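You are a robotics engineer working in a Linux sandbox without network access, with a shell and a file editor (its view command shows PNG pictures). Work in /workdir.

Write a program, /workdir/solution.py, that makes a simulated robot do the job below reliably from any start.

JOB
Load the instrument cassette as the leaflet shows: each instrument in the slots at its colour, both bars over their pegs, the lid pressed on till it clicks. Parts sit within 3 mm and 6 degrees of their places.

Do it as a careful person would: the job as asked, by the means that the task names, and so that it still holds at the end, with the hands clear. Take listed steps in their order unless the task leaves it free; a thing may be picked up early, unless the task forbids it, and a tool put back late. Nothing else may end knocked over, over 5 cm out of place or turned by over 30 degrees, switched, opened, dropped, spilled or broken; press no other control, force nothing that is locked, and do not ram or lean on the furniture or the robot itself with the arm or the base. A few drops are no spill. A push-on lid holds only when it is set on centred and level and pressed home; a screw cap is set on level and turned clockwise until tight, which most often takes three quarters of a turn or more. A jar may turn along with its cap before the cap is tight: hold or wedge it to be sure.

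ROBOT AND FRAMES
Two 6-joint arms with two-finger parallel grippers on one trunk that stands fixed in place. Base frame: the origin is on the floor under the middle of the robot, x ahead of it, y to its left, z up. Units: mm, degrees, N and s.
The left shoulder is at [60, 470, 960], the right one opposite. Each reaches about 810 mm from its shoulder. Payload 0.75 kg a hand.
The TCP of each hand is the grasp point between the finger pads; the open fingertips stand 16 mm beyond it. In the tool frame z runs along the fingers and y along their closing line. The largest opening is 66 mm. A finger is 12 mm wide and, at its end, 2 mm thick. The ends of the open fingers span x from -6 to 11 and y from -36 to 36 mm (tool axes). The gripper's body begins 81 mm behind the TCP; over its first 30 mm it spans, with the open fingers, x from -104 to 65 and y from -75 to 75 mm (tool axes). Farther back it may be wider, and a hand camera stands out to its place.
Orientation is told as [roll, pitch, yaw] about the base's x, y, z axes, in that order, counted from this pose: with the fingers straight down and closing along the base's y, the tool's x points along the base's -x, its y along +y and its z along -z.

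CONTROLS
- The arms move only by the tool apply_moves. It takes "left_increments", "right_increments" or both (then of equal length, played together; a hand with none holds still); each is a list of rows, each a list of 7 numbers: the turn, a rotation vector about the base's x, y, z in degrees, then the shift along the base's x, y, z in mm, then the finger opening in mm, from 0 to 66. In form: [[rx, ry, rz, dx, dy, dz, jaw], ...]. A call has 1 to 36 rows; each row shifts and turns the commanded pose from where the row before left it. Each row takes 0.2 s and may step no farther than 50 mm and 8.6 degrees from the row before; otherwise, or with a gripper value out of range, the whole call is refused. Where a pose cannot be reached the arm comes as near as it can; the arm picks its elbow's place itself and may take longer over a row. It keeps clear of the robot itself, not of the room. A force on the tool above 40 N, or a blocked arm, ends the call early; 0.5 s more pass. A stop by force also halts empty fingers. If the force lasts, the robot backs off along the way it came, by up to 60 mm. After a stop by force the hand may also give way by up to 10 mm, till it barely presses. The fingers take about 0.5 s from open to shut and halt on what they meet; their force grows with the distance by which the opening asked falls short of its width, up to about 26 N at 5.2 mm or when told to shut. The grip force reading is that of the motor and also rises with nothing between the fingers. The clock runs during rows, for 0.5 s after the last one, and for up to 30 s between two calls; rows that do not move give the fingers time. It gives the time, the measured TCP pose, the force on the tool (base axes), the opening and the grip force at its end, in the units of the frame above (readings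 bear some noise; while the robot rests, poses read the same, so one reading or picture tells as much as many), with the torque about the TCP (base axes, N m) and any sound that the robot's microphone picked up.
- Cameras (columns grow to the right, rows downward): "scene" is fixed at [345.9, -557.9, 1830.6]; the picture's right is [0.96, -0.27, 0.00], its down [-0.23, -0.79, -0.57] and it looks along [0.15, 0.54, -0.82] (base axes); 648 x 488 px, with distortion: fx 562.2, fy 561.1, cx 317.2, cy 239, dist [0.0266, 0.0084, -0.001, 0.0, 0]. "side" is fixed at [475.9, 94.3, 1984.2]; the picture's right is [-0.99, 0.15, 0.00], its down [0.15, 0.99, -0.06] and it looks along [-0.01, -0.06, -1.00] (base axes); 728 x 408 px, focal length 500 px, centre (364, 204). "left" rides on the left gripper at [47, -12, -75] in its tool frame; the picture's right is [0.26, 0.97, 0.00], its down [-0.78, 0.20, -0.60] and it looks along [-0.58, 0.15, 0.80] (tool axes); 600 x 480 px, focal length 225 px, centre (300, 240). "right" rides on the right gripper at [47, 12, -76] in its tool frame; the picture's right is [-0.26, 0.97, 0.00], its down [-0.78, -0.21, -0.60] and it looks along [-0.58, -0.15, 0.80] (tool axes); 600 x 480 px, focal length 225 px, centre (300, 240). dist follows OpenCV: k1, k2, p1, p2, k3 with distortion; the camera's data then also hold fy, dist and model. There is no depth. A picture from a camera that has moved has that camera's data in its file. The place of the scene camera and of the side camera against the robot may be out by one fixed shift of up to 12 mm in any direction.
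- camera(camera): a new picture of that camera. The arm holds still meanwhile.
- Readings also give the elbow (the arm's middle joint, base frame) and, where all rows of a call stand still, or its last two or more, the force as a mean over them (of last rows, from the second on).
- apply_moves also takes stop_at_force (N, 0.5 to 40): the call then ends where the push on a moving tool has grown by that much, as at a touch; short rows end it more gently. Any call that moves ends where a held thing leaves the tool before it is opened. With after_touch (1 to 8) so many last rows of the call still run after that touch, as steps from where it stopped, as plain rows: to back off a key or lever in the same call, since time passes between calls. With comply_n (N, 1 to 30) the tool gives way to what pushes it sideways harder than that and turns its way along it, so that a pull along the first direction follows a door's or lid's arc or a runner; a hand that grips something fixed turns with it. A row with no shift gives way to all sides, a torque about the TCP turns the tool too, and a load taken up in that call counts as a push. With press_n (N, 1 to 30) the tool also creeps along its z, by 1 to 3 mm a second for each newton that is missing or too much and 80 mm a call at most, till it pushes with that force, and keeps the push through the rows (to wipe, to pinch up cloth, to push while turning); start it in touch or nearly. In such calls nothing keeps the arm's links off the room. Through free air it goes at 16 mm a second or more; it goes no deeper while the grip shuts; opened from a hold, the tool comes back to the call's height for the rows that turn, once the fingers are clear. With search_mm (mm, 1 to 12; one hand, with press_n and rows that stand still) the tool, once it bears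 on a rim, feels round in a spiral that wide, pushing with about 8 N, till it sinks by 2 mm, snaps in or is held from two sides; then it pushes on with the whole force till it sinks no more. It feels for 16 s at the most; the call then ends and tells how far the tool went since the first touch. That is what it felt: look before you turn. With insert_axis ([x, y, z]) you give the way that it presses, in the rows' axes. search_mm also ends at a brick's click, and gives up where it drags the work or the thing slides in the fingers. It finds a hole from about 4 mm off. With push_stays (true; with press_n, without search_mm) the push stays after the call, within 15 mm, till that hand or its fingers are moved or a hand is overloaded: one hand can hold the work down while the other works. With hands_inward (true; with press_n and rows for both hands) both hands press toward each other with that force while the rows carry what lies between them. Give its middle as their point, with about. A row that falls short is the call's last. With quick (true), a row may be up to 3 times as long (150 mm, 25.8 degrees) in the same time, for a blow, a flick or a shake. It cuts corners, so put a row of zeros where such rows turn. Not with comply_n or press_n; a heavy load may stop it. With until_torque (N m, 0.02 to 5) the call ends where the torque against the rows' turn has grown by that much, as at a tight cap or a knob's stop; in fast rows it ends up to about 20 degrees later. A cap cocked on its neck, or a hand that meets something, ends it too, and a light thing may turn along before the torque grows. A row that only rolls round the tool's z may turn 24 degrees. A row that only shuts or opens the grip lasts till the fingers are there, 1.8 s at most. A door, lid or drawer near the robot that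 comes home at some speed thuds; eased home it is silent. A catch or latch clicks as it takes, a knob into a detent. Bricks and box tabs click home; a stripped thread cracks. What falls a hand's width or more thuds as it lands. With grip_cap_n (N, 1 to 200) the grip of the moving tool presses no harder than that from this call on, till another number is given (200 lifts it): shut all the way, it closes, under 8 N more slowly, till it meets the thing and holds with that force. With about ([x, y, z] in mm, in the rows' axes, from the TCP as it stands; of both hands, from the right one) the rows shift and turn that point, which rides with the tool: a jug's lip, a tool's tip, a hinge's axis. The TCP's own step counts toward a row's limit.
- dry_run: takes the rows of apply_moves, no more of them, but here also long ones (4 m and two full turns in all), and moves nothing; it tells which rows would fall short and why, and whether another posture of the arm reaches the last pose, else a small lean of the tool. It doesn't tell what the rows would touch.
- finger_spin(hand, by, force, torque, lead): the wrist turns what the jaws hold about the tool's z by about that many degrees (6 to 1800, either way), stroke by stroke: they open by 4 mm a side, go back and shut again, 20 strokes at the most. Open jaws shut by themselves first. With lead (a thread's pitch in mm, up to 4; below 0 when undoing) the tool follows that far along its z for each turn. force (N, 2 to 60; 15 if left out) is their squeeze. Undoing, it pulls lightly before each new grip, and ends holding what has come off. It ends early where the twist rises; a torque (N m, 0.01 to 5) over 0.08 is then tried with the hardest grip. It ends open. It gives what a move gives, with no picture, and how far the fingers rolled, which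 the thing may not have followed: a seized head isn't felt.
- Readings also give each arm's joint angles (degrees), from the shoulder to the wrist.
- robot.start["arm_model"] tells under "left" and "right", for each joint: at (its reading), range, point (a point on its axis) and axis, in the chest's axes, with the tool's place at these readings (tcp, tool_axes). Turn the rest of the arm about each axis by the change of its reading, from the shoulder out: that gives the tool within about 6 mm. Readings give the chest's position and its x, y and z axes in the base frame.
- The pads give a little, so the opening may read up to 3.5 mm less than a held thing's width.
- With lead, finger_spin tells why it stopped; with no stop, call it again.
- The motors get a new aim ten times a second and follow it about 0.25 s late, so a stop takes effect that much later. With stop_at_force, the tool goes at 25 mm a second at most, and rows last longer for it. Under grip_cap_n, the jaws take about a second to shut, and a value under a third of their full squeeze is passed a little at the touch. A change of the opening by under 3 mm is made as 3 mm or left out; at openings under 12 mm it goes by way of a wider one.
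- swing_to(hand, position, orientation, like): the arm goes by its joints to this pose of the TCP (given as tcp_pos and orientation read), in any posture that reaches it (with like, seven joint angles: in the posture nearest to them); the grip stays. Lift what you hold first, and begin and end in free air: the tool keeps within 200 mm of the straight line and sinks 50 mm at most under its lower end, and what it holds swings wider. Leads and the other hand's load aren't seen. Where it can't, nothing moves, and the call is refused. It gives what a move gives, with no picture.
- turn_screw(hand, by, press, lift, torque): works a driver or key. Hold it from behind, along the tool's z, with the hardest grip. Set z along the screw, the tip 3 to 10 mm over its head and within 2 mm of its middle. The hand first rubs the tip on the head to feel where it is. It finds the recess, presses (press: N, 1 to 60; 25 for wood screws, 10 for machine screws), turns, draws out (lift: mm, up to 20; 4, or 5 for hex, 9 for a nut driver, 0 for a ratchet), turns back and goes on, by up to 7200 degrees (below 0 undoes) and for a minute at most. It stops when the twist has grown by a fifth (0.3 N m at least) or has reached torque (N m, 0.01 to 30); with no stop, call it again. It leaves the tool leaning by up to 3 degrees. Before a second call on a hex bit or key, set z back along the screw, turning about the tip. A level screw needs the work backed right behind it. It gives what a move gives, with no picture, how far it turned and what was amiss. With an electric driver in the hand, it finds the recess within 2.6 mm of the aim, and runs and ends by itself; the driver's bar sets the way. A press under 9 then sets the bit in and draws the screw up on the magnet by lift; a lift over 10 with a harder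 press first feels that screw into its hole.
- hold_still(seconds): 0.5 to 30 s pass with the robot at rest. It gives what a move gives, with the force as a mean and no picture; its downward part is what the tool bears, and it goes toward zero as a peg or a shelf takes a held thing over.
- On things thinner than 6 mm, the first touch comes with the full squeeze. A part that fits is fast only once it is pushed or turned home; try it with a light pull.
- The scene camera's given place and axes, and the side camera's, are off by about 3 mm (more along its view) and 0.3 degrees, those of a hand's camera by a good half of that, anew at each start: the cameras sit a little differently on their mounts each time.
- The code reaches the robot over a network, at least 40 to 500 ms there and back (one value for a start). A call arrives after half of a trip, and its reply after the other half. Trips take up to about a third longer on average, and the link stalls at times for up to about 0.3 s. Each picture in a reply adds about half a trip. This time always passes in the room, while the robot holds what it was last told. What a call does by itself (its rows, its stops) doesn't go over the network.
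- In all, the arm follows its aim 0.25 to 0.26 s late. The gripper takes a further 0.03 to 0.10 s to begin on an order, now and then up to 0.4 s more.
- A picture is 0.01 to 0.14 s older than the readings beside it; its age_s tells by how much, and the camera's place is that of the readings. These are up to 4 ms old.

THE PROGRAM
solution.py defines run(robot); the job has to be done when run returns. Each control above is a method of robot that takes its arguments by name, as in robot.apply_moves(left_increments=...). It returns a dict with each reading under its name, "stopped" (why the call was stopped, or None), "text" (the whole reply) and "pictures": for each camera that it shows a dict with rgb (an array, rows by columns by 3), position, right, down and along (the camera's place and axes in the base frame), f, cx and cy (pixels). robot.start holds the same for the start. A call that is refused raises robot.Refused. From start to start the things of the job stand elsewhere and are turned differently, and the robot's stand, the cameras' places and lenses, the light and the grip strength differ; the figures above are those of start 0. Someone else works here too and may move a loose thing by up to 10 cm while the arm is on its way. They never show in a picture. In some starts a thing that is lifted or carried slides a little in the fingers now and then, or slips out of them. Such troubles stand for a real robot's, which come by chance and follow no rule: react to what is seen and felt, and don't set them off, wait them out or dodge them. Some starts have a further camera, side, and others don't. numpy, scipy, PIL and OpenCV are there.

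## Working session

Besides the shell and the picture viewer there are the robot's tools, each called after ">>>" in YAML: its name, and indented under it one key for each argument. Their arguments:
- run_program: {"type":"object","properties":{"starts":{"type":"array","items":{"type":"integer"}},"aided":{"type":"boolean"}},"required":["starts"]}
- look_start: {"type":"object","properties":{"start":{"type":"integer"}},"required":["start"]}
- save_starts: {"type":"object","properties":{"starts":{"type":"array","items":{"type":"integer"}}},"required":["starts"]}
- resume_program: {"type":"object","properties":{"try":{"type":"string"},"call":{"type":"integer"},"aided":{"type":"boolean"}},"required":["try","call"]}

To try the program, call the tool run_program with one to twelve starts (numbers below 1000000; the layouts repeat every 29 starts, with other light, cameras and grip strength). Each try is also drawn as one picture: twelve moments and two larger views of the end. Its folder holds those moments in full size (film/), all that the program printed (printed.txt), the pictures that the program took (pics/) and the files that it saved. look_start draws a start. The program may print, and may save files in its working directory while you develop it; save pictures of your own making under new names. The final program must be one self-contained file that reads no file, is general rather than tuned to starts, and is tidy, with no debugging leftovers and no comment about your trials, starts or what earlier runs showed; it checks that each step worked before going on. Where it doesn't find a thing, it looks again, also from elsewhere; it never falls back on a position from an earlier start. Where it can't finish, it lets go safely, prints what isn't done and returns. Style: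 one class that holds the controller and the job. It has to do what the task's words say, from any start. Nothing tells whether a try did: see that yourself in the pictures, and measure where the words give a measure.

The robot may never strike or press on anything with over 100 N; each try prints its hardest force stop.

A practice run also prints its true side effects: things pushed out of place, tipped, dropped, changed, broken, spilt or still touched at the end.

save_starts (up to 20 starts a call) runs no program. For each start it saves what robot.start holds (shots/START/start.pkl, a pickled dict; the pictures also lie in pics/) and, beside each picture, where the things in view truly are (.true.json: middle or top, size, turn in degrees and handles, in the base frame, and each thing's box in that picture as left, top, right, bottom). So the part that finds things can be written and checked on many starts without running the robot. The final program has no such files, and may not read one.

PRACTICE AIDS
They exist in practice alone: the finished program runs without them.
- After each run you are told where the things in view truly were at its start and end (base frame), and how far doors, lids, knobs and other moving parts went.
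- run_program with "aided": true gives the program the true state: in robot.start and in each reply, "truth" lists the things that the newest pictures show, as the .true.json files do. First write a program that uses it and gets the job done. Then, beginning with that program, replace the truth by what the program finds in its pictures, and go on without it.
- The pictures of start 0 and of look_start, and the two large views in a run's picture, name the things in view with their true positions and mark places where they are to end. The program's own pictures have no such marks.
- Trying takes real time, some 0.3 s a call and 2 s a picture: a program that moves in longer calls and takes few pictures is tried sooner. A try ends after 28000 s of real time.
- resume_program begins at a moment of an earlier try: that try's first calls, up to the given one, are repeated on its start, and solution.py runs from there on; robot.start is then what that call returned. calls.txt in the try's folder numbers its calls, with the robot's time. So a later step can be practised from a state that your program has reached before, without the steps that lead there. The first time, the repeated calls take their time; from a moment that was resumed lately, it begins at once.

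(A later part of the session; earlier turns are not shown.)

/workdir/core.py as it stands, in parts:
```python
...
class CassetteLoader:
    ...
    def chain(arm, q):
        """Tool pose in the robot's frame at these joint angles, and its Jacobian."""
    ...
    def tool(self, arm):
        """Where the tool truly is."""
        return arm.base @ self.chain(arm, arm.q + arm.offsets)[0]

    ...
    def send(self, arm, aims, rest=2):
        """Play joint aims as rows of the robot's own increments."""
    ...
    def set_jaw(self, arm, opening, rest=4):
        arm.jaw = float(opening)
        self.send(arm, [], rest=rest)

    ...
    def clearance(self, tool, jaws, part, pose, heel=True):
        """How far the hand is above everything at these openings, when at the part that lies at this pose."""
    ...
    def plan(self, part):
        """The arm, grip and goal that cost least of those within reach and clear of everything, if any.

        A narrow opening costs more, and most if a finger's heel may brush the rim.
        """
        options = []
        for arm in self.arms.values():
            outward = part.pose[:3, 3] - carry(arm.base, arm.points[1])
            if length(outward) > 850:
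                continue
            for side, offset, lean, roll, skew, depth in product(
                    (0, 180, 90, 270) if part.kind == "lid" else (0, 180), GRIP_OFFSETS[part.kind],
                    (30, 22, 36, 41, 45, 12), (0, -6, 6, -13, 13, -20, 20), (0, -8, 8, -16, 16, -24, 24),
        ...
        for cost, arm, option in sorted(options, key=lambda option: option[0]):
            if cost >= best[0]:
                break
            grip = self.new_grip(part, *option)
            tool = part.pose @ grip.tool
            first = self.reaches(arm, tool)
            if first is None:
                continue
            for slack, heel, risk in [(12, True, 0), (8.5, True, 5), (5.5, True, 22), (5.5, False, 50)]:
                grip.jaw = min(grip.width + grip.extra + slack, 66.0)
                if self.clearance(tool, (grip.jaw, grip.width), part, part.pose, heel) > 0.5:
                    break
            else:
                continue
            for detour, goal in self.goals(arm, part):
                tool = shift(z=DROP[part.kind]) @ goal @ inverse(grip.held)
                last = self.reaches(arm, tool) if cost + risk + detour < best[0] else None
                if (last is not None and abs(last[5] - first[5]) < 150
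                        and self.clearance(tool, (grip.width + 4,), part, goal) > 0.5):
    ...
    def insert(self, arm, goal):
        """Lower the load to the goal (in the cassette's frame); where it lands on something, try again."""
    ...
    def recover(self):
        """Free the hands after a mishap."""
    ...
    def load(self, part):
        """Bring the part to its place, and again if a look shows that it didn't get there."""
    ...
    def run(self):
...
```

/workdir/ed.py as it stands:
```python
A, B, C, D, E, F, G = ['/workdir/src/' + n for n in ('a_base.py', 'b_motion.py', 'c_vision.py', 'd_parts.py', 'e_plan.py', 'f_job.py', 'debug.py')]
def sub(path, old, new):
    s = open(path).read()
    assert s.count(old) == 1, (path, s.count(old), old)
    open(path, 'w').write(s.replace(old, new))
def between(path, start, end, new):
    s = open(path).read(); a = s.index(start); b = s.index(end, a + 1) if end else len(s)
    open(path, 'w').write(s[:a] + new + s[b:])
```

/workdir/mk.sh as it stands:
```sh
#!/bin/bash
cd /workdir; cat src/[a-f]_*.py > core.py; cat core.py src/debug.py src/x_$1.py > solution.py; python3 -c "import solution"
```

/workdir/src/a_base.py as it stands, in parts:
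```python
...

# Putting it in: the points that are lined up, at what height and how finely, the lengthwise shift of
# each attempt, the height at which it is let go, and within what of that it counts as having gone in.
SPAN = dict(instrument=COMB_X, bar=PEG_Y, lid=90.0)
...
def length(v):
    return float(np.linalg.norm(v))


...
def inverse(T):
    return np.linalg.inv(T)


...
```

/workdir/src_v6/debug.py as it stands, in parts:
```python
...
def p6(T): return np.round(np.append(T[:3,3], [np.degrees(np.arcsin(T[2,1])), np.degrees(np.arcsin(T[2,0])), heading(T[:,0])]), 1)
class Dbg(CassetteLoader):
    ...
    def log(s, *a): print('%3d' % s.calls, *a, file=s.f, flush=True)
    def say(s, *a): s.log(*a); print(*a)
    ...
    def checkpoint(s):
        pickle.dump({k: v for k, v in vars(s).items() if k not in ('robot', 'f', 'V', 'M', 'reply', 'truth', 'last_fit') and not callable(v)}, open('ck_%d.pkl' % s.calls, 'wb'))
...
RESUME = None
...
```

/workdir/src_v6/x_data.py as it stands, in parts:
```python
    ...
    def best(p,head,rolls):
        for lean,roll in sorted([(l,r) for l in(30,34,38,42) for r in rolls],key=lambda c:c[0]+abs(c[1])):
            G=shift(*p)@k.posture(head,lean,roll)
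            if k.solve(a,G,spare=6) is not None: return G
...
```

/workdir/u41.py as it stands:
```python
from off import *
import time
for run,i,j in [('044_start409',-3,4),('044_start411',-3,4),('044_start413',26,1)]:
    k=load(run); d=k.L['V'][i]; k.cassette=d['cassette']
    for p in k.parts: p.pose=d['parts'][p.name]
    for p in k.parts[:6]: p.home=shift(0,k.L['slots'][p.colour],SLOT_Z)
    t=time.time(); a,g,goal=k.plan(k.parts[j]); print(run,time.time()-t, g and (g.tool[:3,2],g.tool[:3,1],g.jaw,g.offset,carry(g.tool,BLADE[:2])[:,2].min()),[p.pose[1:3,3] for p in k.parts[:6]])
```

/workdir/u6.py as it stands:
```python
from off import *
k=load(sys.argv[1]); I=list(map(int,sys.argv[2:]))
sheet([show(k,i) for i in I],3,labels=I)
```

```bash
cd /workdir && python3 - <<'E'
from ed import *
sub(F,'''        A narrow opening costs more, and most if a finger's heel may brush the rim.
''','''        A narrow opening costs more, and most if a finger's heel may brush the rim or its tip a neighbour.
''')
sub(F,'''            for slack, heel, risk in [(12, True, 0), (8.5, True, 5), (5.5, True, 22), (5.5, False, 50)]:
''','''            for slack, heel, least, risk in OPENINGS:
''')
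sub(F,'part, part.pose, heel) > 0.5:','part, part.pose, heel) > least:')
E
./mk.sh stack; sed -i "s/for p in k.parts: p.pose=d\['parts'\]\[p.name\]/for p in k.parts: p.pose=dict(d['fits']).get(p.name,d['parts'][p.name])/; s/,-3,4/,-1,4/g; s/,26,1/,25,1/" u41.py; python3 u41.py
```

```text
Traceback (most recent call last):
  File "/workdir/u41.py", line 7, in <module>
    t=time.time(); a,g,goal=k.plan(k.parts[j]); print(run,time.time()-t, g and (g.tool[:3,2],g.tool[:3,1],g.jaw,g.offset,carry(g.tool,BLADE[:2])[:,2].min()),[p.pose[1:3,3] for p in k.parts[:6]])
                            ~~~~~~^^^^^^^^^^^^
  File "/workdir/core.py", line 1121, in plan
    for slack, heel, least, risk in OPENINGS:
                                    ^^^^^^^^
NameError: name 'OPENINGS' is not defined
```

```bash
cd /workdir && python3 - <<'E'
from ed import *
sub(A,'''
# Putting it in:''','''
# Ways to come down on a part: spare opening, whether the heels must be clear too, least clearance, cost.
OPENINGS = [(12, True, 0.5, 0), (8.5, True, 0.5, 5), (5.5, True, 0.5, 22), (5.5, False, 0.5, 50),
            (5.5, False, -1.5, 65), (5.5, False, -3.5, 90)]

# Putting it in:''')
E
./mk.sh stack; python3 u41.py
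```

```text
044_start409 61.91297245025635 (array([ 0.5 ,  0.  , -0.87]), array([-0., -1., -0.]), np.float64(16.5), 0, np.float64(-2.5)) [array([12.51, 12.66]), array([37.46, 12.06]), array([62.64, 13.44]), array([-62.14,  12.02]), array([25.13, 20.74]), array([250.59,  10.69])]
044_start411 37.26819586753845 (array([ 0.59,  0.08, -0.8 ]), array([-0.  , -0.99, -0.1 ]), np.float64(17.4), 0, np.float64(-2.5)) [array([12.99, 12.62]), array([37.43, 11.53]), array([62.22, 13.39]), array([-62.04,  11.73]), array([31.59, 21.19]), array([250.41,  10.93])]
044_start413 6.625525236129761 (array([ 0.5 ,  0.  , -0.87]), array([-0., -1., -0.]), np.float64(23.0), 0, np.float64(-2.5)) [array([13.21, 11.99]), array([212.19,  19.48]), array([189.03,  10.33]), array([220.35,   9.28]), array([157.95,  10.71]), array([251.57,  11.31])]
```

```bash
cd /workdir && python3 - <<'E'
from ed import *
sub(F,'''                if self.clearance(tool, (grip.jaw, grip.width), part, part.pose, heel) > least:''','''                if (cost + risk < best[0]
                        and self.clearance(tool, (grip.jaw, grip.width), part, part.pose, heel) > least):''')
E
./mk.sh stack; python3 u41.py | cut -c1-150
```

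```text
044_start409 35.85729169845581 (array([ 0.5 ,  0.  , -0.87]), array([-0., -1., -0.]), np.float64(16.5), 0, np.float64(-2.5)) [array([12.51, 12.66]), a
044_start411 19.198552131652832 (array([ 0.59,  0.08, -0.8 ]), array([-0.  , -0.99, -0.1 ]), np.float64(17.4), 0, np.float64(-2.5)) [array([12.99, 12.
044_start413 5.518826723098755 (array([ 0.5 ,  0.  , -0.87]), array([-0., -1., -0.]), np.float64(23.0), 0, np.float64(-2.5)) [array([13.21, 11.99]), a
```

>>> run_program:
  starts: [414,415,416,417]

```text
start 414: the program ran to its end; ended at 822 s after 359 calls; force stops 0; side effects: none; picture: runs/045_start414/film.png
truly, at the start (base frame, mm): blue mirror middle [464.0, 300.0, 925.0], turned -75.0 degrees; red explorer middle [426.0, 387.0, 925.0], turned -75.0 degrees; green scaler middle [466.0, 237.0, 925.0], turned -75.0 degrees; yellow excavator middle [434.0, 357.0, 925.0], turned -75.0 degrees; purple plugger middle [458.0, 267.0, 925.0], turned -75.0 degrees; orange burnisher middle [442.0, 327.0, 925.0], turned -75.0 degrees; retaining bar middle [589.0, 338.0, 921.0], turned -75.0 degrees; retaining bar middle [640.0, 144.0, 921.0], turned -75.0 degrees; cassette lid middle [574.0, -94.0, 922.0], turned -75.0 degrees; instrument cassette middle [498.0, 114.0, 927.0], turned -75.0 degrees; instrument board middle [540.0, 113.0, 914.0], turned -75.0 degrees
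truly, at the end (base frame, mm): blue mirror middle [497.0, 179.0, 926.0], turned -75.0 degrees; red explorer middle [487.0, 150.0, 926.0], turned -75.0 degrees; green scaler middle [495.0, 127.0, 926.0], turned -75.0 degrees; yellow excavator middle [501.0, 103.0, 926.0], turned -75.0 degrees; purple plugger middle [508.0, 78.0, 926.0], turned -75.0 degrees; orange burnisher middle [514.0, 54.0, 926.0], turned -76.0 degrees; retaining bar middle [589.0, 338.0, 921.0], turned -75.0 degrees; retaining bar middle [640.0, 145.0, 921.0], turned -75.0 degrees; cassette lid middle [574.0, -94.0, 922.0], turned -75.0 degrees; rumpled scrub top middle [627.0, 634.0, 944.0], its own corners (two of the hem, then the upper outer ends) [[659.0, 545.0, 903.0], [606.0, 640.0, 902.0], [772.0, 589.0, 912.0], [587.0, 552.0, 901.0]], the middle of its top edge [630.0, 749.0, 905.0], 12% lying open; instrument cassette middle [498.0, 114.0, 927.0], turned -75.0 degrees; instrument board middle [540.0, 113.0, 914.0], turned -75.0 degrees
DROP gre [  1.3 262.5  26.7   0.4] c51
green instrument: 
ok gre 0.8 -1.3 c36 p9
DROP red [  5.8 196.5  28.4  -0.3] c112
red instrument: 
ok red 0.8 -1.4 c95 p9
DROP blu [  0.2 161.6  24.5  -0.4] c165
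blue instrument: 
ok blu 0.3 0.1 c149 p9
DROP ora [ -2.4 163.8  25.7  -0. ] c212
orange instrument: 
ok ora 0.4 -0.7 c201 p9
DROP pur [-0.1 26.5 28.6 -0.1] c257
purple instrument: 
ok pur 0.4 -1.1 c245 p9
DROP yel [ 0.3 26.3 25.1  0.1] c314
yellow instrument: 
ok yel 0.4 -1.9 c299 p9
enough
Not in place: first bar, second bar, lid

start 415: the program ran to its end; ended at 655 s after 339 calls; force stops 0; side effects: none; picture: runs/045_start415/film.png
truly, at the start (base frame, mm): blue mirror middle [467.0, 216.0, 925.0], turned -97.0 degrees; red explorer middle [463.0, 310.0, 925.0], turned -97.0 degrees; green scaler middle [445.0, 156.0, 925.0], turned -97.0 degrees; yellow excavator middle [459.0, 279.0, 925.0], turned -97.0 degrees; purple plugger middle [449.0, 187.0, 925.0], turned -97.0 degrees; orange burnisher middle [456.0, 249.0, 925.0], turned -97.0 degrees; retaining bar middle [597.0, 206.0, 921.0], turned -97.0 degrees; retaining bar middle [574.0, 7.0, 921.0], turned -97.0 degrees; cassette lid middle [426.0, -191.0, 922.0], turned -97.0 degrees; instrument cassette middle [431.0, 30.0, 927.0], turned -97.0 degrees; instrument board middle [469.0, 14.0, 914.0], turned -97.0 degrees
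truly, at the end (base frame, mm): blue mirror middle [452.0, 91.0, 926.0], turned -96.0 degrees; red explorer middle [434.0, 68.0, 926.0], turned -97.0 degrees; green scaler middle [431.0, 44.0, 926.0], turned -97.0 degrees; yellow excavator middle [428.0, 18.0, 926.0], turned -96.0 degrees; purple plugger middle [426.0, -7.0, 926.0], turned -96.0 degrees; orange burnisher middle [422.0, -31.0, 926.0], turned -97.0 degrees; retaining bar middle [597.0, 206.0, 921.0], turned -97.0 degrees; retaining bar middle [574.0, 7.0, 921.0], turned -97.0 degrees; cassette lid middle [426.0, -191.0, 922.0], turned -97.0 degrees; folded scrub top middle [665.0, -490.0, 929.0], turned -95.0 degrees; folded scrub top middle [671.0, -486.0, 909.0], turned -98.0 degrees; rumpled scrub top middle [740.0, 468.0, 944.0], its own corners (two of the hem, then the upper outer ends) [[737.0, 374.0, 903.0], [722.0, 481.0, 902.0], [859.0, 373.0, 912.0], [673.0, 406.0, 901.0]], the middle of its top edge [785.0, 574.0, 905.0], 12% lying open
DROP gre [ -0.1 244.   26.2  -0. ] c48
green instrument: 
ok gre 0.8 -0.9 c35 p9
DROP red [  2.  241.9  29.1  -0. ] c102
red instrument: 
ok red 0.6 -1.3 c90 p9
DROP blu [ 1.9  0.8 25.4 -0.5] c153
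blue instrument: 
ok blu 0.7 -1.0 c139 p9
DROP ora [ 1.2 31.5 27.  -0.3] c202
orange instrument: 
ok ora 1.6 -0.7 c190 p9
DROP pur [  3.1 260.   26.   -0.2] c251
purple instrument: 
ok pur 0.5 0.4 c240 p9
DROP yel [ 2.5 25.1 25.6  0.1] c296
yellow instrument: 
ok yel 0.6 -1.5 c285 p9
enough
Not in place: first bar, second bar, lid

start 416: the program ran to its end; ended at 866 s after 354 calls; force stops 0; side effects: none; picture: runs/045_start416/film.png
truly, at the start (base frame, mm): blue mirror middle [497.0, 228.0, 925.0], turned -93.0 degrees; red explorer middle [488.0, 321.0, 925.0], turned -93.0 degrees; green scaler middle [479.0, 167.0, 925.0], turned -93.0 degrees; yellow excavator middle [486.0, 290.0, 925.0], turned -93.0 degrees; purple plugger middle [481.0, 198.0, 925.0], turned -93.0 degrees; orange burnisher middle [485.0, 259.0, 925.0], turned -93.0 degrees; retaining bar middle [628.0, 224.0, 921.0], turned -93.0 degrees; retaining bar middle [616.0, 24.0, 921.0], turned -93.0 degrees; cassette lid middle [478.0, -182.0, 922.0], turned -93.0 degrees; instrument cassette middle [471.0, 40.0, 927.0], turned -93.0 degrees; instrument board middle [511.0, 26.0, 914.0], turned -93.0 degrees
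truly, at the end (base frame, mm): blue mirror middle [490.0, 104.0, 926.0], turned -94.0 degrees; red explorer middle [472.0, 79.0, 926.0], turned -94.0 degrees; green scaler middle [471.0, 54.0, 926.0], turned -94.0 degrees; yellow excavator middle [471.0, 29.0, 926.0], turned -94.0 degrees; purple plugger middle [468.0, 4.0, 926.0], turned -94.0 degrees; orange burnisher middle [465.0, -21.0, 926.0], turned -94.0 degrees; retaining bar middle [628.0, 224.0, 921.0], turned -93.0 degrees; retaining bar middle [616.0, 24.0, 921.0], turned -93.0 degrees; cassette lid middle [478.0, -182.0, 922.0], turned -93.0 degrees; folded scrub top middle [733.0, -467.0, 929.0], turned -92.0 degrees; folded scrub top middle [738.0, -463.0, 909.0], turned -95.0 degrees
DROP gre [  2.6 193.4  27.4  -0.1] c54
green instrument: 
ok gre 0.4 -0.6 c42 p9
DROP red [ 1.8 23.1 25.6 -0. ] c102
red instrument: 
ok red 0.7 -0.9 c90 p9
DROP blu [  3.1 227.2  25.4   0.7] c151
blue instrument: 
ok blu 0.6 1.0 c138 p9
DROP ora [ -0.4 146.8  25.8   0.2] c195
orange instrument: 
ok ora 1.1 -0.1 c183 p9
DROP pur [ -1.4 243.4  26.5  -0. ] c240
purple instrument: 
ok pur 0.8 -0.2 c229 p9
DROP yel [ -2.  -40.2  26.6  -0.7] c290
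yellow instrument: 
ok yel 1.4 -0.4 c277 p9
enough
Not in place: first bar, second bar, lid

start 417: the program ran to its end; ended at 746 s after 357 calls; force stops 0; side effects: none; picture: runs/045_start417/film.png
truly, at the start (base frame, mm): blue mirror middle [501.0, 320.0, 925.0], turned -83.0 degrees; red explorer middle [476.0, 411.0, 925.0], turned -83.0 degrees; green scaler middle [493.0, 257.0, 925.0], turned -83.0 degrees; yellow excavator middle [479.0, 380.0, 925.0], turned -83.0 degrees; purple plugger middle [490.0, 288.0, 925.0], turned -83.0 degrees; orange burnisher middle [483.0, 349.0, 925.0], turned -83.0 degrees; retaining bar middle [630.0, 339.0, 921.0], turned -83.0 degrees; retaining bar middle [653.0, 140.0, 921.0], turned -83.0 degrees; cassette lid middle [553.0, -86.0, 922.0], turned -83.0 degrees; instrument cassette middle [508.0, 131.0, 927.0], turned -83.0 degrees; instrument board middle [549.0, 124.0, 914.0], turned -83.0 degrees
truly, at the end (base frame, mm): blue mirror middle [515.0, 194.0, 926.0], turned -84.0 degrees; red explorer middle [504.0, 169.0, 926.0], turned -83.0 degrees; green scaler middle [506.0, 143.0, 926.0], turned -83.0 degrees; yellow excavator middle [509.0, 118.0, 926.0], turned -84.0 degrees; purple plugger middle [513.0, 94.0, 926.0], turned -83.0 degrees; orange burnisher middle [514.0, 69.0, 926.0], turned -83.0 degrees; retaining bar middle [630.0, 339.0, 921.0], turned -83.0 degrees; retaining bar middle [653.0, 141.0, 921.0], turned -83.0 degrees; cassette lid middle [553.0, -86.0, 922.0], turned -83.0 degrees; instrument cassette middle [508.0, 131.0, 927.0], turned -83.0 degrees; instrument board middle [549.0, 124.0, 914.0], turned -83.0 degrees; rumpled scrub top middle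 [710.0, 627.0, 944.0], its own corners (two of the hem, then the upper outer ends) [[729.0, 535.0, 903.0], [690.0, 635.0, 902.0], [847.0, 562.0, 912.0], [659.0, 552.0, 901.0]], the middle of its top edge [730.0, 740.0, 905.0], 12% lying open
DROP gre [  1.1 207.6  26.2   0.1] c55
green instrument: 
ok gre 0.4 -1.0 c41 p9
DROP red [  4.9 238.2  27.8  -0.2] c105
red instrument: 
ok red 0.6 -1.0 c89 p9
DROP blu [  3.4 262.7  26.8  -0.2] c161
blue instrument: 
ok blu 1.0 0.3 c148 p9
DROP ora [-1.2 48.7 28.7 -0. ] c209
orange instrument: 
ok ora 0.8 -0.8 c197 p9
DROP pur [  4.6 240.7  25.8  -0. ] c261
purple instrument: 
ok pur 1.2 -1.0 c248 p9
DROP yel [-2.3 32.4 26.6  0.1] c312
yellow instrument: 
ok yel 0.4 -1.3 c300 p9
enough
Not in place: first bar, second bar, lid
```

```bash
cd /workdir && cat > src/x_fly.py <<'E'
class Loose:
    def __init__(s, robot): s._r = robot; s.on = False
    def __getattr__(s, n): return getattr(s._r, n)
    def apply_moves(s, **o):
        if s.on:
            s.on = False; (key, rows), = o.items()
            o = {key: [r[:6] + [30.0 if i >= len(rows) - 4 else r[6]] for i, r in enumerate(rows)]}
        return s._r.apply_moves(**o)
W, N = [1] * 6 + [2.2, 2.2, 2.2], 4
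def body(k):
    rng = np.random.default_rng(int(np.asarray(k.robot.start['pictures']['left']['rgb']).sum()) % 100000)
    names = [p.name for p in k.parts]; w = np.array(W, float)
    drops = set(rng.choice(names, N, replace=False, p=w / w.sum()))
    if RESUME: k.prepare = lambda: None; drops = set()
    k.robot = Loose(k.robot); insert, send, recover = k.insert, k.send, k.recover; fuse = []
    def insert2(arm, goal):
        if arm.load.name in drops:
            drops.remove(arm.load.name); end = (k.cassette @ goal @ inverse(arm.held))[:2, 3]
            fuse[:] = end, max(14, length(k.tool(arm)[:2, 3] - end) * rng.uniform(0.05, 0.95))
        try: insert(arm, goal)
        finally: fuse.clear()
    def send2(arm, aims, rest=2):
        hit = [i for i, a in enumerate(aims) if fuse and arm.load and length((arm.base @ k.chain(arm, a + arm.offsets)[0])[:2, 3] - fuse[0]) < fuse[1]]
        if not hit: return send(arm, aims, rest)
        fuse.clear(); k.robot.on = True
        try: send(arm, aims[:hit[0] + 2], 2)
        finally: k.say('DROP', arm.load.name[:3], p6(k.tool(arm) @ arm.held)[[0, 1, 2, 5]].round(), 'c%d' % k.calls)
        k.set_jaw(arm, 0)
        raise RuntimeError('')
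    def recover2():
        k.checkpoint(); recover()
    k.insert, k.send, k.recover = insert2, send2, recover2
    k.run()
_print = print
def print(*a, **o):
    if not str(a[0]).endswith(': '): _print(*a, **o)
E
./mk.sh fly
```

```text
(no output)
```

>>> run_program:
  starts: [418,419,420,421,422,423,424,425]

```text
start 418: the program ran to its end; ended at 1360 s after 458 calls; force stops 0; side effects: none; picture: runs/046_start418/film.png
truly, at the start (base frame, mm): blue mirror middle [466.0, 233.0, 925.0], turned -93.0 degrees; red explorer middle [457.0, 327.0, 925.0], turned -93.0 degrees; green scaler middle [448.0, 172.0, 925.0], turned -93.0 degrees; yellow excavator middle [455.0, 296.0, 925.0], turned -93.0 degrees; purple plugger middle [449.0, 203.0, 925.0], turned -93.0 degrees; orange burnisher middle [453.0, 265.0, 925.0], turned -93.0 degrees; retaining bar middle [596.0, 230.0, 921.0], turned -93.0 degrees; retaining bar middle [585.0, 30.0, 921.0], turned -93.0 degrees; cassette lid middle [447.0, -176.0, 922.0], turned -93.0 degrees; instrument cassette middle [440.0, 45.0, 927.0], turned -93.0 degrees; instrument board middle [479.0, 31.0, 914.0], turned -93.0 degrees
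truly, at the end (base frame, mm): blue mirror middle [461.0, 73.0, 926.0], turned -95.0 degrees; red explorer middle [444.0, 49.0, 926.0], turned -95.0 degrees; green scaler middle [443.0, 24.0, 926.0], turned -95.0 degrees; yellow excavator middle [443.0, -1.0, 926.0], turned -95.0 degrees; purple plugger middle [439.0, -25.0, 926.0], turned -95.0 degrees; orange burnisher middle [435.0, -50.0, 926.0], turned -95.0 degrees; retaining bar middle [527.0, 127.0, 924.0], turned -15.0 degrees; retaining bar middle [584.0, 29.0, 921.0], turned -94.0 degrees; cassette lid middle [447.0, -180.0, 922.0], turned -94.0 degrees; folded scrub top middle [703.0, -461.0, 929.0], turned -92.0 degrees; folded scrub top middle [708.0, -457.0, 909.0], turned -95.0 degrees; rumpled scrub top middle [725.0, 499.0, 944.0], its own corners (two of the hem, then the upper outer ends) [[727.0, 405.0, 903.0], [706.0, 511.0, 902.0], [849.0, 412.0, 912.0], [661.0, 434.0, 901.0]], the middle of its top edge [763.0, 608.0, 905.0], 12% lying open
DROP gre [ 2. 40. 61.  0.] c47
  CASSETTE MOVED [  3.6 -15.4   0.    0.    0.    0.2]
ok gre 1.1 -1.4 c35 p10
DROP red [  1. 217.  56.   0.] c109
ok red 0.5 -0.3 c98 p9
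DROP fir [ 48.   1.  53. -90.] c257
first bar: the fingers didn't get hold of it
first bar: the fingers didn't get hold of it
first bar: the fingers didn't get hold of it
  CASSETTE MOVED [  3.8 -33.7   0.    0.    0.   -1.3]
first bar: the fingers didn't get hold of it
FAILED fir 56.8 -18.0 c242 p32
giving up on the first bar
Not in place: first bar, second bar, lid

start 419: the program ran to its end; ended at 1184 s after 524 calls; force stops 0; side effects: none; picture: runs/046_start419/film.png
truly, at the start (base frame, mm): blue mirror middle [534.0, 220.0, 925.0], turned -101.0 degrees; red explorer middle [538.0, 314.0, 925.0], turned -101.0 degrees; green scaler middle [508.0, 162.0, 925.0], turned -101.0 degrees; yellow excavator middle [532.0, 284.0, 925.0], turned -101.0 degrees; purple plugger middle [514.0, 193.0, 925.0], turned -101.0 degrees; orange burnisher middle [526.0, 254.0, 925.0], turned -101.0 degrees; retaining bar middle [663.0, 200.0, 921.0], turned -101.0 degrees; retaining bar middle [625.0, 3.0, 921.0], turned -101.0 degrees; cassette lid middle [461.0, -183.0, 922.0], turned -101.0 degrees; instrument cassette middle [484.0, 38.0, 927.0], turned -101.0 degrees; instrument board middle [521.0, 19.0, 914.0], turned -101.0 degrees
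truly, at the end (base frame, mm): blue mirror middle [513.0, 84.0, 926.0], turned -100.0 degrees; red explorer middle [495.0, 62.0, 926.0], turned -100.0 degrees; green scaler middle [488.0, 37.0, 926.0], turned 80.0 degrees; yellow excavator middle [486.0, 12.0, 926.0], turned -100.0 degrees; purple plugger middle [480.0, -12.0, 926.0], turned -100.0 degrees; orange burnisher middle [475.0, -37.0, 926.0], turned -100.0 degrees; retaining bar middle [744.0, 218.0, 907.0], turned -86.0 degrees; retaining bar middle [625.0, 3.0, 921.0], turned -101.0 degrees; cassette lid middle [461.0, -183.0, 922.0], turned -101.0 degrees; folded scrub top middle [676.0, -499.0, 929.0], turned -100.0 degrees; folded scrub top middle [683.0, -496.0, 909.0], turned -102.0 degrees
DROP gre [ 0. 20. 58. -0.] c57
  CASSETTE MOVED [  6.2 -12.2   0.    0.    0.    0.6]
ok gre 1.2 -0.9 c41 p10
DROP red [  3. 119.  57.   0.] c111
ok red 1.0 -1.0 c99 p9
   !! 263 stopped in row 6 (left hand): the held thing left the tool; the commanded pose is now the measured one | ['stopped in row 6 (left hand): the held thing left the tool; the commanded pose is now the measured one']
first bar: the left arm was stopped: stopped in row 6 (left hand): the held thing left the tool; the commanded pose is now the measured one
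first bar: the fingers didn't get hold of it
first bar: the fingers didn't get hold of it
first bar: the fingers didn't get hold of it
first bar: the fingers didn't get hold of it
first bar: there is no way to grip it
first bar: there is no way to grip it
first bar: there is no way to grip it
first bar: there is no way to grip it
first bar: there is no way to grip it
first bar: there is no way to grip it
first bar: there is no way to grip it
first bar: there is no way to grip it
FAILED fir 299.1 -24.5 c248 p35
giving up on the first bar
Not in place: first bar, second bar, lid

start 420: the program ran to its end; ended at 1014 s after 496 calls; force stops 0; side effects: none; picture: runs/046_start420/film.png
truly, at the start (base frame, mm): blue mirror middle [452.0, 301.0, 925.0], turned -80.0 degrees; red explorer middle [422.0, 391.0, 925.0], turned -80.0 degrees; green scaler middle [448.0, 238.0, 925.0], turned -80.0 degrees; yellow excavator middle [427.0, 360.0, 925.0], turned -80.0 degrees; purple plugger middle [443.0, 268.0, 925.0], turned -80.0 degrees; orange burnisher middle [432.0, 330.0, 925.0], turned -80.0 degrees; retaining bar middle [580.0, 327.0, 921.0], turned -80.0 degrees; retaining bar middle [613.0, 130.0, 921.0], turned -80.0 degrees; cassette lid middle [471.0, -137.0, 920.0], turned 2.0 degrees; instrument cassette middle [469.0, 113.0, 927.0], turned -80.0 degrees; instrument board middle [510.0, 108.0, 914.0], turned -80.0 degrees
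truly, at the end (base frame, mm): blue mirror middle [474.0, 177.0, 926.0], turned -81.0 degrees; red explorer middle [463.0, 150.0, 926.0], turned -80.0 degrees; green scaler middle [467.0, 126.0, 926.0], turned -81.0 degrees; yellow excavator middle [470.0, 101.0, 926.0], turned 99.0 degrees; purple plugger middle [474.0, 76.0, 926.0], turned -80.0 degrees; orange burnisher middle [478.0, 52.0, 926.0], turned -81.0 degrees; retaining bar middle [503.0, 119.0, 936.0], turned -80.0 degrees; retaining bar middle [436.0, 107.0, 936.0], turned -81.0 degrees; cassette lid middle [469.0, 113.0, 953.0], turned 100.0 degrees; instrument cassette middle [469.0, 113.0, 927.0], turned -80.0 degrees; rumpled scrub top middle [645.0, 619.0, 944.0], its own corners (two of the hem, then the upper outer ends) [[668.0, 528.0, 903.0], [624.0, 626.0, 902.0], [785.0, 561.0, 912.0], [597.0, 541.0, 901.0]], the middle of its top edge [658.0, 733.0, 905.0], 12% lying open; instrument board middle [510.0, 108.0, 914.0], turned -80.0 degrees
DROP gre [ -1. 126.  28.   0.] c63
ok gre 0.2 -0.5 c50 p9
DROP yel [-0. 72. 55. -0.] c208
ok yel 0.3 -1.3 c194 p9
DROP sec [-12.   2.  55. -90.] c300
ok sec 0.4 -0.1 c285 p15
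DROP lid [ -33. -196.   79.    1.] c406
ok lid 0.9 0.5 c388 p13
The cassette is loaded and closed.

start 421: the program ran to its end; ended at 981 s after 456 calls; force stops 0; side effects: none; picture: runs/046_start421/film.png
truly, at the start (base frame, mm): blue mirror middle [411.0, 300.0, 925.0], turned -86.0 degrees; red explorer middle [390.0, 392.0, 925.0], turned -86.0 degrees; green scaler middle [400.0, 237.0, 925.0], turned -86.0 degrees; yellow excavator middle [392.0, 361.0, 925.0], turned -86.0 degrees; purple plugger middle [398.0, 268.0, 925.0], turned -86.0 degrees; orange burnisher middle [394.0, 330.0, 925.0], turned -86.0 degrees; retaining bar middle [541.0, 313.0, 921.0], turned -86.0 degrees; retaining bar middle [554.0, 113.0, 921.0], turned -86.0 degrees; cassette lid middle [443.0, -108.0, 922.0], turned -86.0 degrees; instrument cassette middle [408.0, 111.0, 927.0], turned -86.0 degrees; instrument board middle [449.0, 101.0, 914.0], turned -86.0 degrees
truly, at the end (base frame, mm): blue mirror middle [427.0, 144.0, 926.0], turned -85.0 degrees; red explorer middle [414.0, 118.0, 926.0], turned -85.0 degrees; green scaler middle [416.0, 93.0, 926.0], turned -85.0 degrees; yellow excavator middle [418.0, 68.0, 926.0], turned -85.0 degrees; purple plugger middle [421.0, 43.0, 926.0], turned -85.0 degrees; orange burnisher middle [423.0, 18.0, 926.0], turned -85.0 degrees; retaining bar middle [451.0, 84.0, 936.0], turned -85.0 degrees; retaining bar middle [383.0, 78.0, 936.0], turned -85.0 degrees; cassette lid middle [417.0, 80.0, 953.0], turned -85.0 degrees; rumpled scrub top middle [635.0, 596.0, 944.0], its own corners (two of the hem, then the upper outer ends) [[649.0, 503.0, 903.0], [615.0, 606.0, 902.0], [769.0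, 524.0, 912.0], [580.0, 523.0, 901.0]], the middle of its top edge [660.0, 709.0, 905.0], 12% lying open; instrument board middle [449.0, 101.0, 914.0], turned -86.0 degrees; instrument cassette middle [417.0, 80.0, 927.0], turned -85.0 degrees; folded scrub top middle [731.0, -360.0, 929.0], turned -85.0 degrees; folded scrub top middle [736.0, -355.0, 909.0], turned -88.0 degrees
DROP red [ 2. 56. 54.  0.] c85
  CASSETTE MOVED [  1.8 -16.9   0.    0.    0.    0.3]
ok red 0.7 -0.6 c74 p10
DROP pur [ 3. 20. 56.  0.] c209
  CASSETTE MOVED [  6.3 -31.3   0.    0.    0.    0.9]
ok pur 1.1 -0.1 c195 p14
DROP fir [ 76.  52.  58. -90.] c310
ok fir 0.9 -0.9 c291 p9
DROP sec [ 15. -22.  55. -90.] c368
ok sec 0.3 -0.3 c353 p9
The cassette is loaded and closed.

start 422: the program ran to its end; ended at 1417 s after 590 calls; force stops 0; side effects: none; picture: runs/046_start422/film.png
truly, at the start (base frame, mm): blue mirror middle [499.0, 185.0, 925.0], turned -97.0 degrees; red explorer middle [495.0, 279.0, 925.0], turned -97.0 degrees; green scaler middle [477.0, 125.0, 925.0], turned -97.0 degrees; yellow excavator middle [491.0, 248.0, 925.0], turned -97.0 degrees; purple plugger middle [481.0, 156.0, 925.0], turned -97.0 degrees; orange burnisher middle [488.0, 218.0, 925.0], turned -97.0 degrees; retaining bar middle [629.0, 175.0, 921.0], turned -97.0 degrees; retaining bar middle [606.0, -24.0, 921.0], turned -97.0 degrees; cassette lid middle [458.0, -222.0, 922.0], turned -97.0 degrees; instrument cassette middle [463.0, -1.0, 927.0], turned -97.0 degrees; instrument board middle [501.0, -17.0, 914.0], turned -97.0 degrees
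truly, at the end (base frame, mm): blue mirror middle [472.0, 67.0, 926.0], turned -94.0 degrees; red explorer middle [457.0, 43.0, 926.0], turned -94.0 degrees; green scaler middle [455.0, 18.0, 926.0], turned -94.0 degrees; yellow excavator middle [452.0, -7.0, 926.0], turned 86.0 degrees; purple plugger middle [450.0, -32.0, 926.0], turned -94.0 degrees; orange burnisher middle [449.0, -57.0, 926.0], turned -94.0 degrees; retaining bar middle [487.0, 3.0, 936.0], turned -94.0 degrees; retaining bar middle [420.0, 8.0, 936.0], turned -94.0 degrees; cassette lid middle [453.0, 5.0, 953.0], turned -94.0 degrees; folded scrub top middle [697.0, -521.0, 929.0], turned -95.0 degrees; folded scrub top middle [703.0, -517.0, 909.0], turned -98.0 degrees
DROP blu [-3. 85. 56. -0.] c112
ok blu 0.5 -0.1 c99 p9
DROP yel [ 3. -9. 56.  0.] c210
ok yel 0.7 -0.5 c195 p15
DROP sec [ 39.   0.  52. -90.] c345
   !! 374 stopped in row 8 (right hand): the held thing left the tool; the commanded pose is now the measured one | ['stopped in row 8 (right hand): the held thing left the tool; the commanded pose is now the measured one']
second bar: the right arm was stopped: stopped in row 8 (right hand): the held thing left the tool; the commanded pose is now the measured one
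  CASSETTE MOVED [-8.5  3.7  0.   0.   0.   3. ]
second bar: the fingers didn't get hold of it
second bar: a pose is out of the right arm's reach
ok sec 0.4 -1.1 c329 p23
DROP lid [ -9.   0.  72. -87.] c534
ok lid 1.0 0.3 c519 p8
The cassette is loaded and closed.

start 423: the program ran to its end; ended at 987 s after 491 calls; force stops 0; side effects: none; picture: runs/046_start423/film.png
truly, at the start (base frame, mm): blue mirror middle [524.0, 248.0, 925.0], turned -96.0 degrees; red explorer middle [519.0, 342.0, 925.0], turned -96.0 degrees; green scaler middle [503.0, 188.0, 925.0], turned -96.0 degrees; yellow excavator middle [516.0, 311.0, 925.0], turned -96.0 degrees; purple plugger middle [506.0, 218.0, 925.0], turned -96.0 degrees; orange burnisher middle [513.0, 280.0, 925.0], turned -96.0 degrees; retaining bar middle [654.0, 238.0, 921.0], turned -96.0 degrees; retaining bar middle [633.0, 39.0, 921.0], turned -96.0 degrees; cassette lid middle [487.0, -160.0, 922.0], turned -96.0 degrees; instrument cassette middle [490.0, 62.0, 927.0], turned -96.0 degrees; instrument board middle [528.0, 45.0, 914.0], turned -96.0 degrees
truly, at the end (base frame, mm): blue mirror middle [511.0, 122.0, 926.0], turned -96.0 degrees; red explorer middle [494.0, 98.0, 926.0], turned -96.0 degrees; green scaler middle [490.0, 74.0, 926.0], turned -96.0 degrees; yellow excavator middle [488.0, 49.0, 926.0], turned -96.0 degrees; purple plugger middle [484.0, 25.0, 926.0], turned -96.0 degrees; orange burnisher middle [482.0, 0.0, 926.0], turned -96.0 degrees; retaining bar middle [523.0, 58.0, 936.0], turned -96.0 degrees; retaining bar middle [455.0, 65.0, 936.0], turned -96.0 degrees; cassette lid middle [489.0, 62.0, 953.0], turned -96.0 degrees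; folded scrub top middle [728.0, -457.0, 929.0], turned -95.0 degrees; folded scrub top middle [734.0, -453.0, 909.0], turned -97.0 degrees; instrument cassette middle [489.0, 62.0, 927.0], turned -96.0 degrees
DROP red [  0. 128.  58.  -0.] c85
ok red 1.1 -0.8 c74 p9
DROP ora [ 1. 97. 57. -0.] c163
ok ora 0.4 -0.1 c153 p9
DROP pur [  2. -33.  58.   0.] c205
ok pur 1.0 -0.1 c192 p9
ok sec 0.6 -0.6 c302 p13
DROP lid [  1. -36.  75. -90.] c408
ok lid 0.2 0.5 c392 p13
The cassette is loaded and closed.

start 424: the program ran to its end; ended at 1411 s after 495 calls; force stops 0; side effects: none; picture: runs/046_start424/film.png
truly, at the start (base frame, mm): blue mirror middle [446.0, 294.0, 925.0], turned -80.0 degrees; red explorer middle [415.0, 383.0, 925.0], turned -80.0 degrees; green scaler middle [442.0, 231.0, 925.0], turned -80.0 degrees; yellow excavator middle [421.0, 353.0, 925.0], turned -80.0 degrees; purple plugger middle [436.0, 261.0, 925.0], turned -80.0 degrees; orange burnisher middle [426.0, 322.0, 925.0], turned -80.0 degrees; retaining bar middle [573.0, 321.0, 921.0], turned -80.0 degrees; retaining bar middle [607.0, 124.0, 921.0], turned -80.0 degrees; cassette lid middle [479.0, -153.0, 920.0], turned 98.0 degrees; instrument cassette middle [463.0, 106.0, 927.0], turned -80.0 degrees; instrument board middle [505.0, 101.0, 914.0], turned -80.0 degrees
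truly, at the end (base frame, mm): blue mirror middle [467.0, 170.0, 926.0], turned -80.0 degrees; red explorer middle [457.0, 143.0, 926.0], turned -80.0 degrees; green scaler middle [460.0, 118.0, 926.0], turned -80.0 degrees; yellow excavator middle [465.0, 94.0, 926.0], turned -80.0 degrees; purple plugger middle [471.0, 70.0, 926.0], turned -80.0 degrees; orange burnisher middle [474.0, 45.0, 926.0], turned -81.0 degrees; retaining bar middle [496.0, 112.0, 936.0], turned -80.0 degrees; retaining bar middle [545.0, 116.0, 935.0], turned -81.0 degrees; cassette lid middle [479.0, -153.0, 920.0], turned 98.0 degrees; rumpled scrub top middle [637.0, 613.0, 944.0], its own corners (two of the hem, then the upper outer ends) [[661.0, 521.0, 903.0], [617.0, 620.0, 902.0], [778.0, 555.0, 912.0], [590.0, 534.0, 901.0]], the middle of its top edge [650.0, 727.0, 905.0], 12% lying open; instrument cassette middle [463.0, 106.0, 927.0], turned -81.0 degrees; instrument board middle [505.0, 101.0, 914.0], turned -80.0 degrees
DROP red [ 2. 74. 52.  0.] c83
ok red 0.4 -0.8 c72 p9
DROP ora [  4. -57.  50.   0.] c149
ok ora 0.8 -0.7 c139 p9
ok fir 0.2 -1.1 c238 p7
DROP sec [  9.   4.  54. -89.] c305
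second bar: the fingers didn't get hold of it
second bar: there is no way to grip it
second bar: there is no way to grip it
second bar: there is no way to grip it
second bar: the fingers didn't get hold of it
second bar: there is no way to grip it
second bar: the fingers didn't get hold of it
second bar: there is no way to grip it
second bar: there is no way to grip it
second bar: the fingers didn't get hold of it
FAILED sec 116.8 3.8 c284 p34
giving up on the second bar
Not in place: second bar, lid

start 425: the program ran to its end; ended at 994 s after 449 calls; force stops 0; side effects: none; picture: runs/046_start425/film.png
truly, at the start (base frame, mm): blue mirror middle [440.0, 215.0, 925.0], turned -94.0 degrees; red explorer middle [432.0, 309.0, 925.0], turned -94.0 degrees; green scaler middle [420.0, 155.0, 925.0], turned -94.0 degrees; yellow excavator middle [430.0, 278.0, 925.0], turned -94.0 degrees; purple plugger middle [423.0, 186.0, 925.0], turned -94.0 degrees; orange burnisher middle [427.0, 247.0, 925.0], turned -94.0 degrees; retaining bar middle [570.0, 210.0, 921.0], turned -94.0 degrees; retaining bar middle [555.0, 10.0, 921.0], turned -94.0 degrees; cassette lid middle [414.0, -194.0, 922.0], turned -94.0 degrees; instrument cassette middle [411.0, 28.0, 927.0], turned -94.0 degrees; instrument board middle [450.0, 13.0, 914.0], turned -94.0 degrees; folded scrub top middle [665.0, -482.0, 929.0], turned -93.0 degrees; folded scrub top middle [671.0, -478.0, 909.0], turned -96.0 degrees
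truly, at the end (base frame, mm): blue mirror middle [435.0, 55.0, 926.0], turned -94.0 degrees; red explorer middle [420.0, 31.0, 926.0], turned -93.0 degrees; green scaler middle [417.0, 6.0, 926.0], turned -94.0 degrees; yellow excavator middle [417.0, -18.0, 926.0], turned -94.0 degrees; purple plugger middle [416.0, -43.0, 926.0], turned -94.0 degrees; orange burnisher middle [413.0, -68.0, 926.0], turned -93.0 degrees; retaining bar middle [451.0, -8.0, 936.0], turned -94.0 degrees; retaining bar middle [383.0, -4.0, 936.0], turned -94.0 degrees; cassette lid middle [417.0, -6.0, 953.0], turned -94.0 degrees; folded scrub top middle [665.0, -482.0, 929.0], turned -93.0 degrees; folded scrub top middle [671.0, -478.0, 909.0], turned -96.0 degrees; rumpled scrub top middle [703.0, 477.0, 944.0], its own corners (two of the hem, then the upper outer ends) [[704.0, 383.0, 903.0], [684.0, 490.0, 902.0], [825.0, 388.0, 912.0], [638.0, 413.0, 901.0]], the middle of its top edge [743.0, 585.0, 905.0], 12% lying open
DROP gre [-1. 42. 56. -0.] c54
  CASSETTE MOVED [  3.5 -18.6   0.    0.    0.    0.6]
ok gre 0.4 -0.0 c41 p10
DROP red [  2. 243.  57.   0.] c109
ok red 0.6 -0.3 c99 p9
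DROP pur [ 2. 16. 58.  0.] c215
  CASSETTE MOVED [  8.4 -33.6   0.    0.    0.    0.7]
ok pur 1.6 -0.4 c202 p14
DROP sec [ -2. -31.  58. -89.] c357
ok sec 0.4 -0.8 c342 p9
The cassette is loaded and closed.
```

```bash
cd /workdir && cat > lg.sh <<'E'
#!/bin/bash
grep -v "floor v\|CASSETTE\|  text" runs/$1/log.txt | awk -v a=$2 -v b=$3 '$1>=a && $1<=b' | sed 's/array//; s/  */ /g; s/\[ /[/g; s/instrument//' | grep -v "settle True 0\|lower [-0-9.]* 0 " | cut -c1-150
E
chmod +x lg.sh; ./lg.sh 046_start419 248 345
```

```text
248 spot v53 green  [-1.2 12.3 11.6 0. 0. 0.2] ((298, 233, 300, -0.06, 1), ([-0.04, -0.35]))
248 spot v53 red  [0.7 38.1 11.2 0. -0. 0.1] ((284, 269, 284, 0.03, 1), ([0.04, 0.17]))
248 spot v53 blue  [-0.8 62.1 13. 0. 0. 0.1] ((273, 238, 273, -0.07, 0), ([0.11, -0.59]))
248 spot v53 orange  [-1.3 -63. 11.2 -0. 0. 0.3] ((300, 292, 300, 0.01, 1), ([-0.15, -0.18]))
248 spot v53 purple  [-0.1 -38.3 9.8 0. -0. -0. ] ((300, 266, 300, 0.25, 1), ([0.08, 0.5 ]))
248 spot v53 yellow  [1.5 -12.8 11.1 0. -0. 0. ] ((300, 290, 300, 0.07, 1), ([0.02, -0.03]))
248 PLAN first bar left z [0.64 0.35 -0.69] y [0.27 -0.94 -0.22] off -25.0 jaw 30.4 goal [34. 0. 23.5 0. 0. -90. ] 1.0
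253 spot v54 first bar [141.7 203.5 7.5 0. 0. -90.6] ((333, 328, 340, -0.13, 1), ([1.36, -0.53]))
255 spot v55 first bar [141.5 203.4 7.4 0. 0. -90.6] ((336, 274, 340, -0.25, 1), ([2.18, -2.19]))
258 settle True 2 [-0.7 0.4 -4. -0.7 0.4 -3.9] -> [0.4 0.1 -1.8 0.2 0.1 -1.9] F [1.0, -0.9, -1.3]
260 lower 0.6 2 [1. 0.4 0.6 0.7 0.4 0.5] F [-3.3, 1.2, 0.1]
261 jaw 0 12.9 33.0
263 !! 263 stopped in row 6 (left hand): the held thing left the tool; the commanded pose is now the measured one | ['stopped in row 6 (left hand): th
265 jaw 7.0 6.0 0.0
272 spot v56 first bar [201.1 231.9 -7.4 -0. -0. -69.1] ((249, 242, 340, -1.24, 0), ([1.06, 0.6 ]))
274 spot v57 first bar [199.8 230.4 -3.7 0. -3.1 -67.7] ((326, 313, 340, 0.11, 1), ([-2.13, 3.04]))
274 PLAN first bar left z [0.58 0.34 -0.74] y [0.27 -0.94 -0.22] off -50.0 jaw 30.4 goal [34. 0. 23.5 0. 0. -90. ] 1.0
279 spot v58 first bar [201. 231.6 -6.9 0. -0. -68.1] ((329, 292, 340, -0.82, 1), ([3.49, -0.53]))
281 spot v59 first bar [201. 232.7 -6.9 0. -0. -68.2] ((282, 257, 292, -0.98, 0), ([3.88, 2.58]))
284 settle True 2 [-1.1 -4.8 -3.1 -0.8 -4.7 -3.2] -> [0. -0.9 -2. 0. -0.9 -1.9] F [2.9, -0.9, -0.4]
286 lower 11.8 2 [3.4 0.7 12.1 3.2 0.7 11.5] F [-4.6, 0.6, 9.2]
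288 settle True 2 [2.4 0.7 -3.2 2.2 0.6 -3.5] -> [0.8 0.2 -2.2 0.7 0.1 -2.7] F [-6.8, 0.3, -0.8]
290 lower 11.2 2 [3.8 0.7 11.9 3.7 0.7 10.6] F [-9.4, 1.7, 9.5]
292 settle True 2 [2.8 0.7 -3.4 2.7 0.6 -4.5] -> [0. 0.6 2.3 -0. 0.5 1.4] F [4.7, -1.6, -1.2]
294 lower 10.8 2 [1.8 -0.1 11.8 1.7 -0.2 9.8] F [-5.3, 2.3, 10.2]
296 jaw 37.3 36.8 0.1
304 spot v60 first bar [199.1 230.6 0.5 -0. -2.3 -68.4] ((250, 216, 289, -1.25, 0), ([1.32, 2.12]))
306 spot v61 first bar [200.4 230.9 -3.7 0. -3.1 -68.3] ((323, 308, 339, 0.1, 1), ([-1.94, 2.94]))
306 PLAN first bar left z [0.64 0.35 -0.69] y [0.27 -0.94 -0.22] off -38.0 jaw 30.4 goal [34. 0. 23.5 0. 0. -90. ] 0.4
311 spot v62 first bar [201.5 232.2 -6.3 0. -0. -68.8] ((337, 279, 340, -0.87, 1), ([4.06, -0.51]))
313 spot v63 first bar [201.8 232.5 -6.9 0. -0. -68.9] ((327, 278, 340, -1.08, 1), ([4.97, 1.27]))
317 settle True 3 [-0.6 -2.6 -0.5 -0.5 -2.5 -0.4] -> [-0.4 0.1 0.4 -0.3 0.1 0.9] F [7.9, -0.3, -0.3]
319 lower 11.9 2 [3.6 -2.1 12.2 3.5 -2.2 11.5] F [-1.7, 0.3, 10.8]
321 settle True 2 [2.7 -2.2 -3.1 2.5 -2.2 -3.5] -> [0.1 0.3 -0.9 0. 0.3 -0.4] F [4.9, -0.7, -0.1]
323 lower 12.0 2 [5.6 0.6 12.1 5.2 0.5 11.8] F [-0.4, 0.0, 9.3]
328 settle True 5 [4.6 0.6 -3.2 4.2 0.4 -3.2] -> [-0.2 -0.6 -2.4 -0.2 -0.6 -2.5] F [-7.2, 0.4, -0.2]
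330 lower 11.7 2 [5.3 -2.1 12.3 5.2 -2.2 11.1] F [-5.0, 0.3, 10.4]
332 jaw 36.6 36.9 0.2
340 spot v64 first bar [203.3 232. -3.5 0. -2.6 -68.5] ((247, 243, 340, -1.11, 1), ([0.77, 0.54]))
345 spot v65 first bar [201.5 235.9 -3.5 -0. -0. -69.2] ((263, 253, 276, 0.16, 0), ([-1.19, 0.96]))
345 PLAN first bar left z [0.65 0.29 -0.71] y [0.41 -0.91 -0. ] off -78.0 jaw 29.6 goal [42.4 42.4 37.5 0. 0. -45. ] 4.5
```

```bash
cd /workdir && python3 u6.py 046_start419 55 56 57 58 59 65
```

```text
(no output)
```

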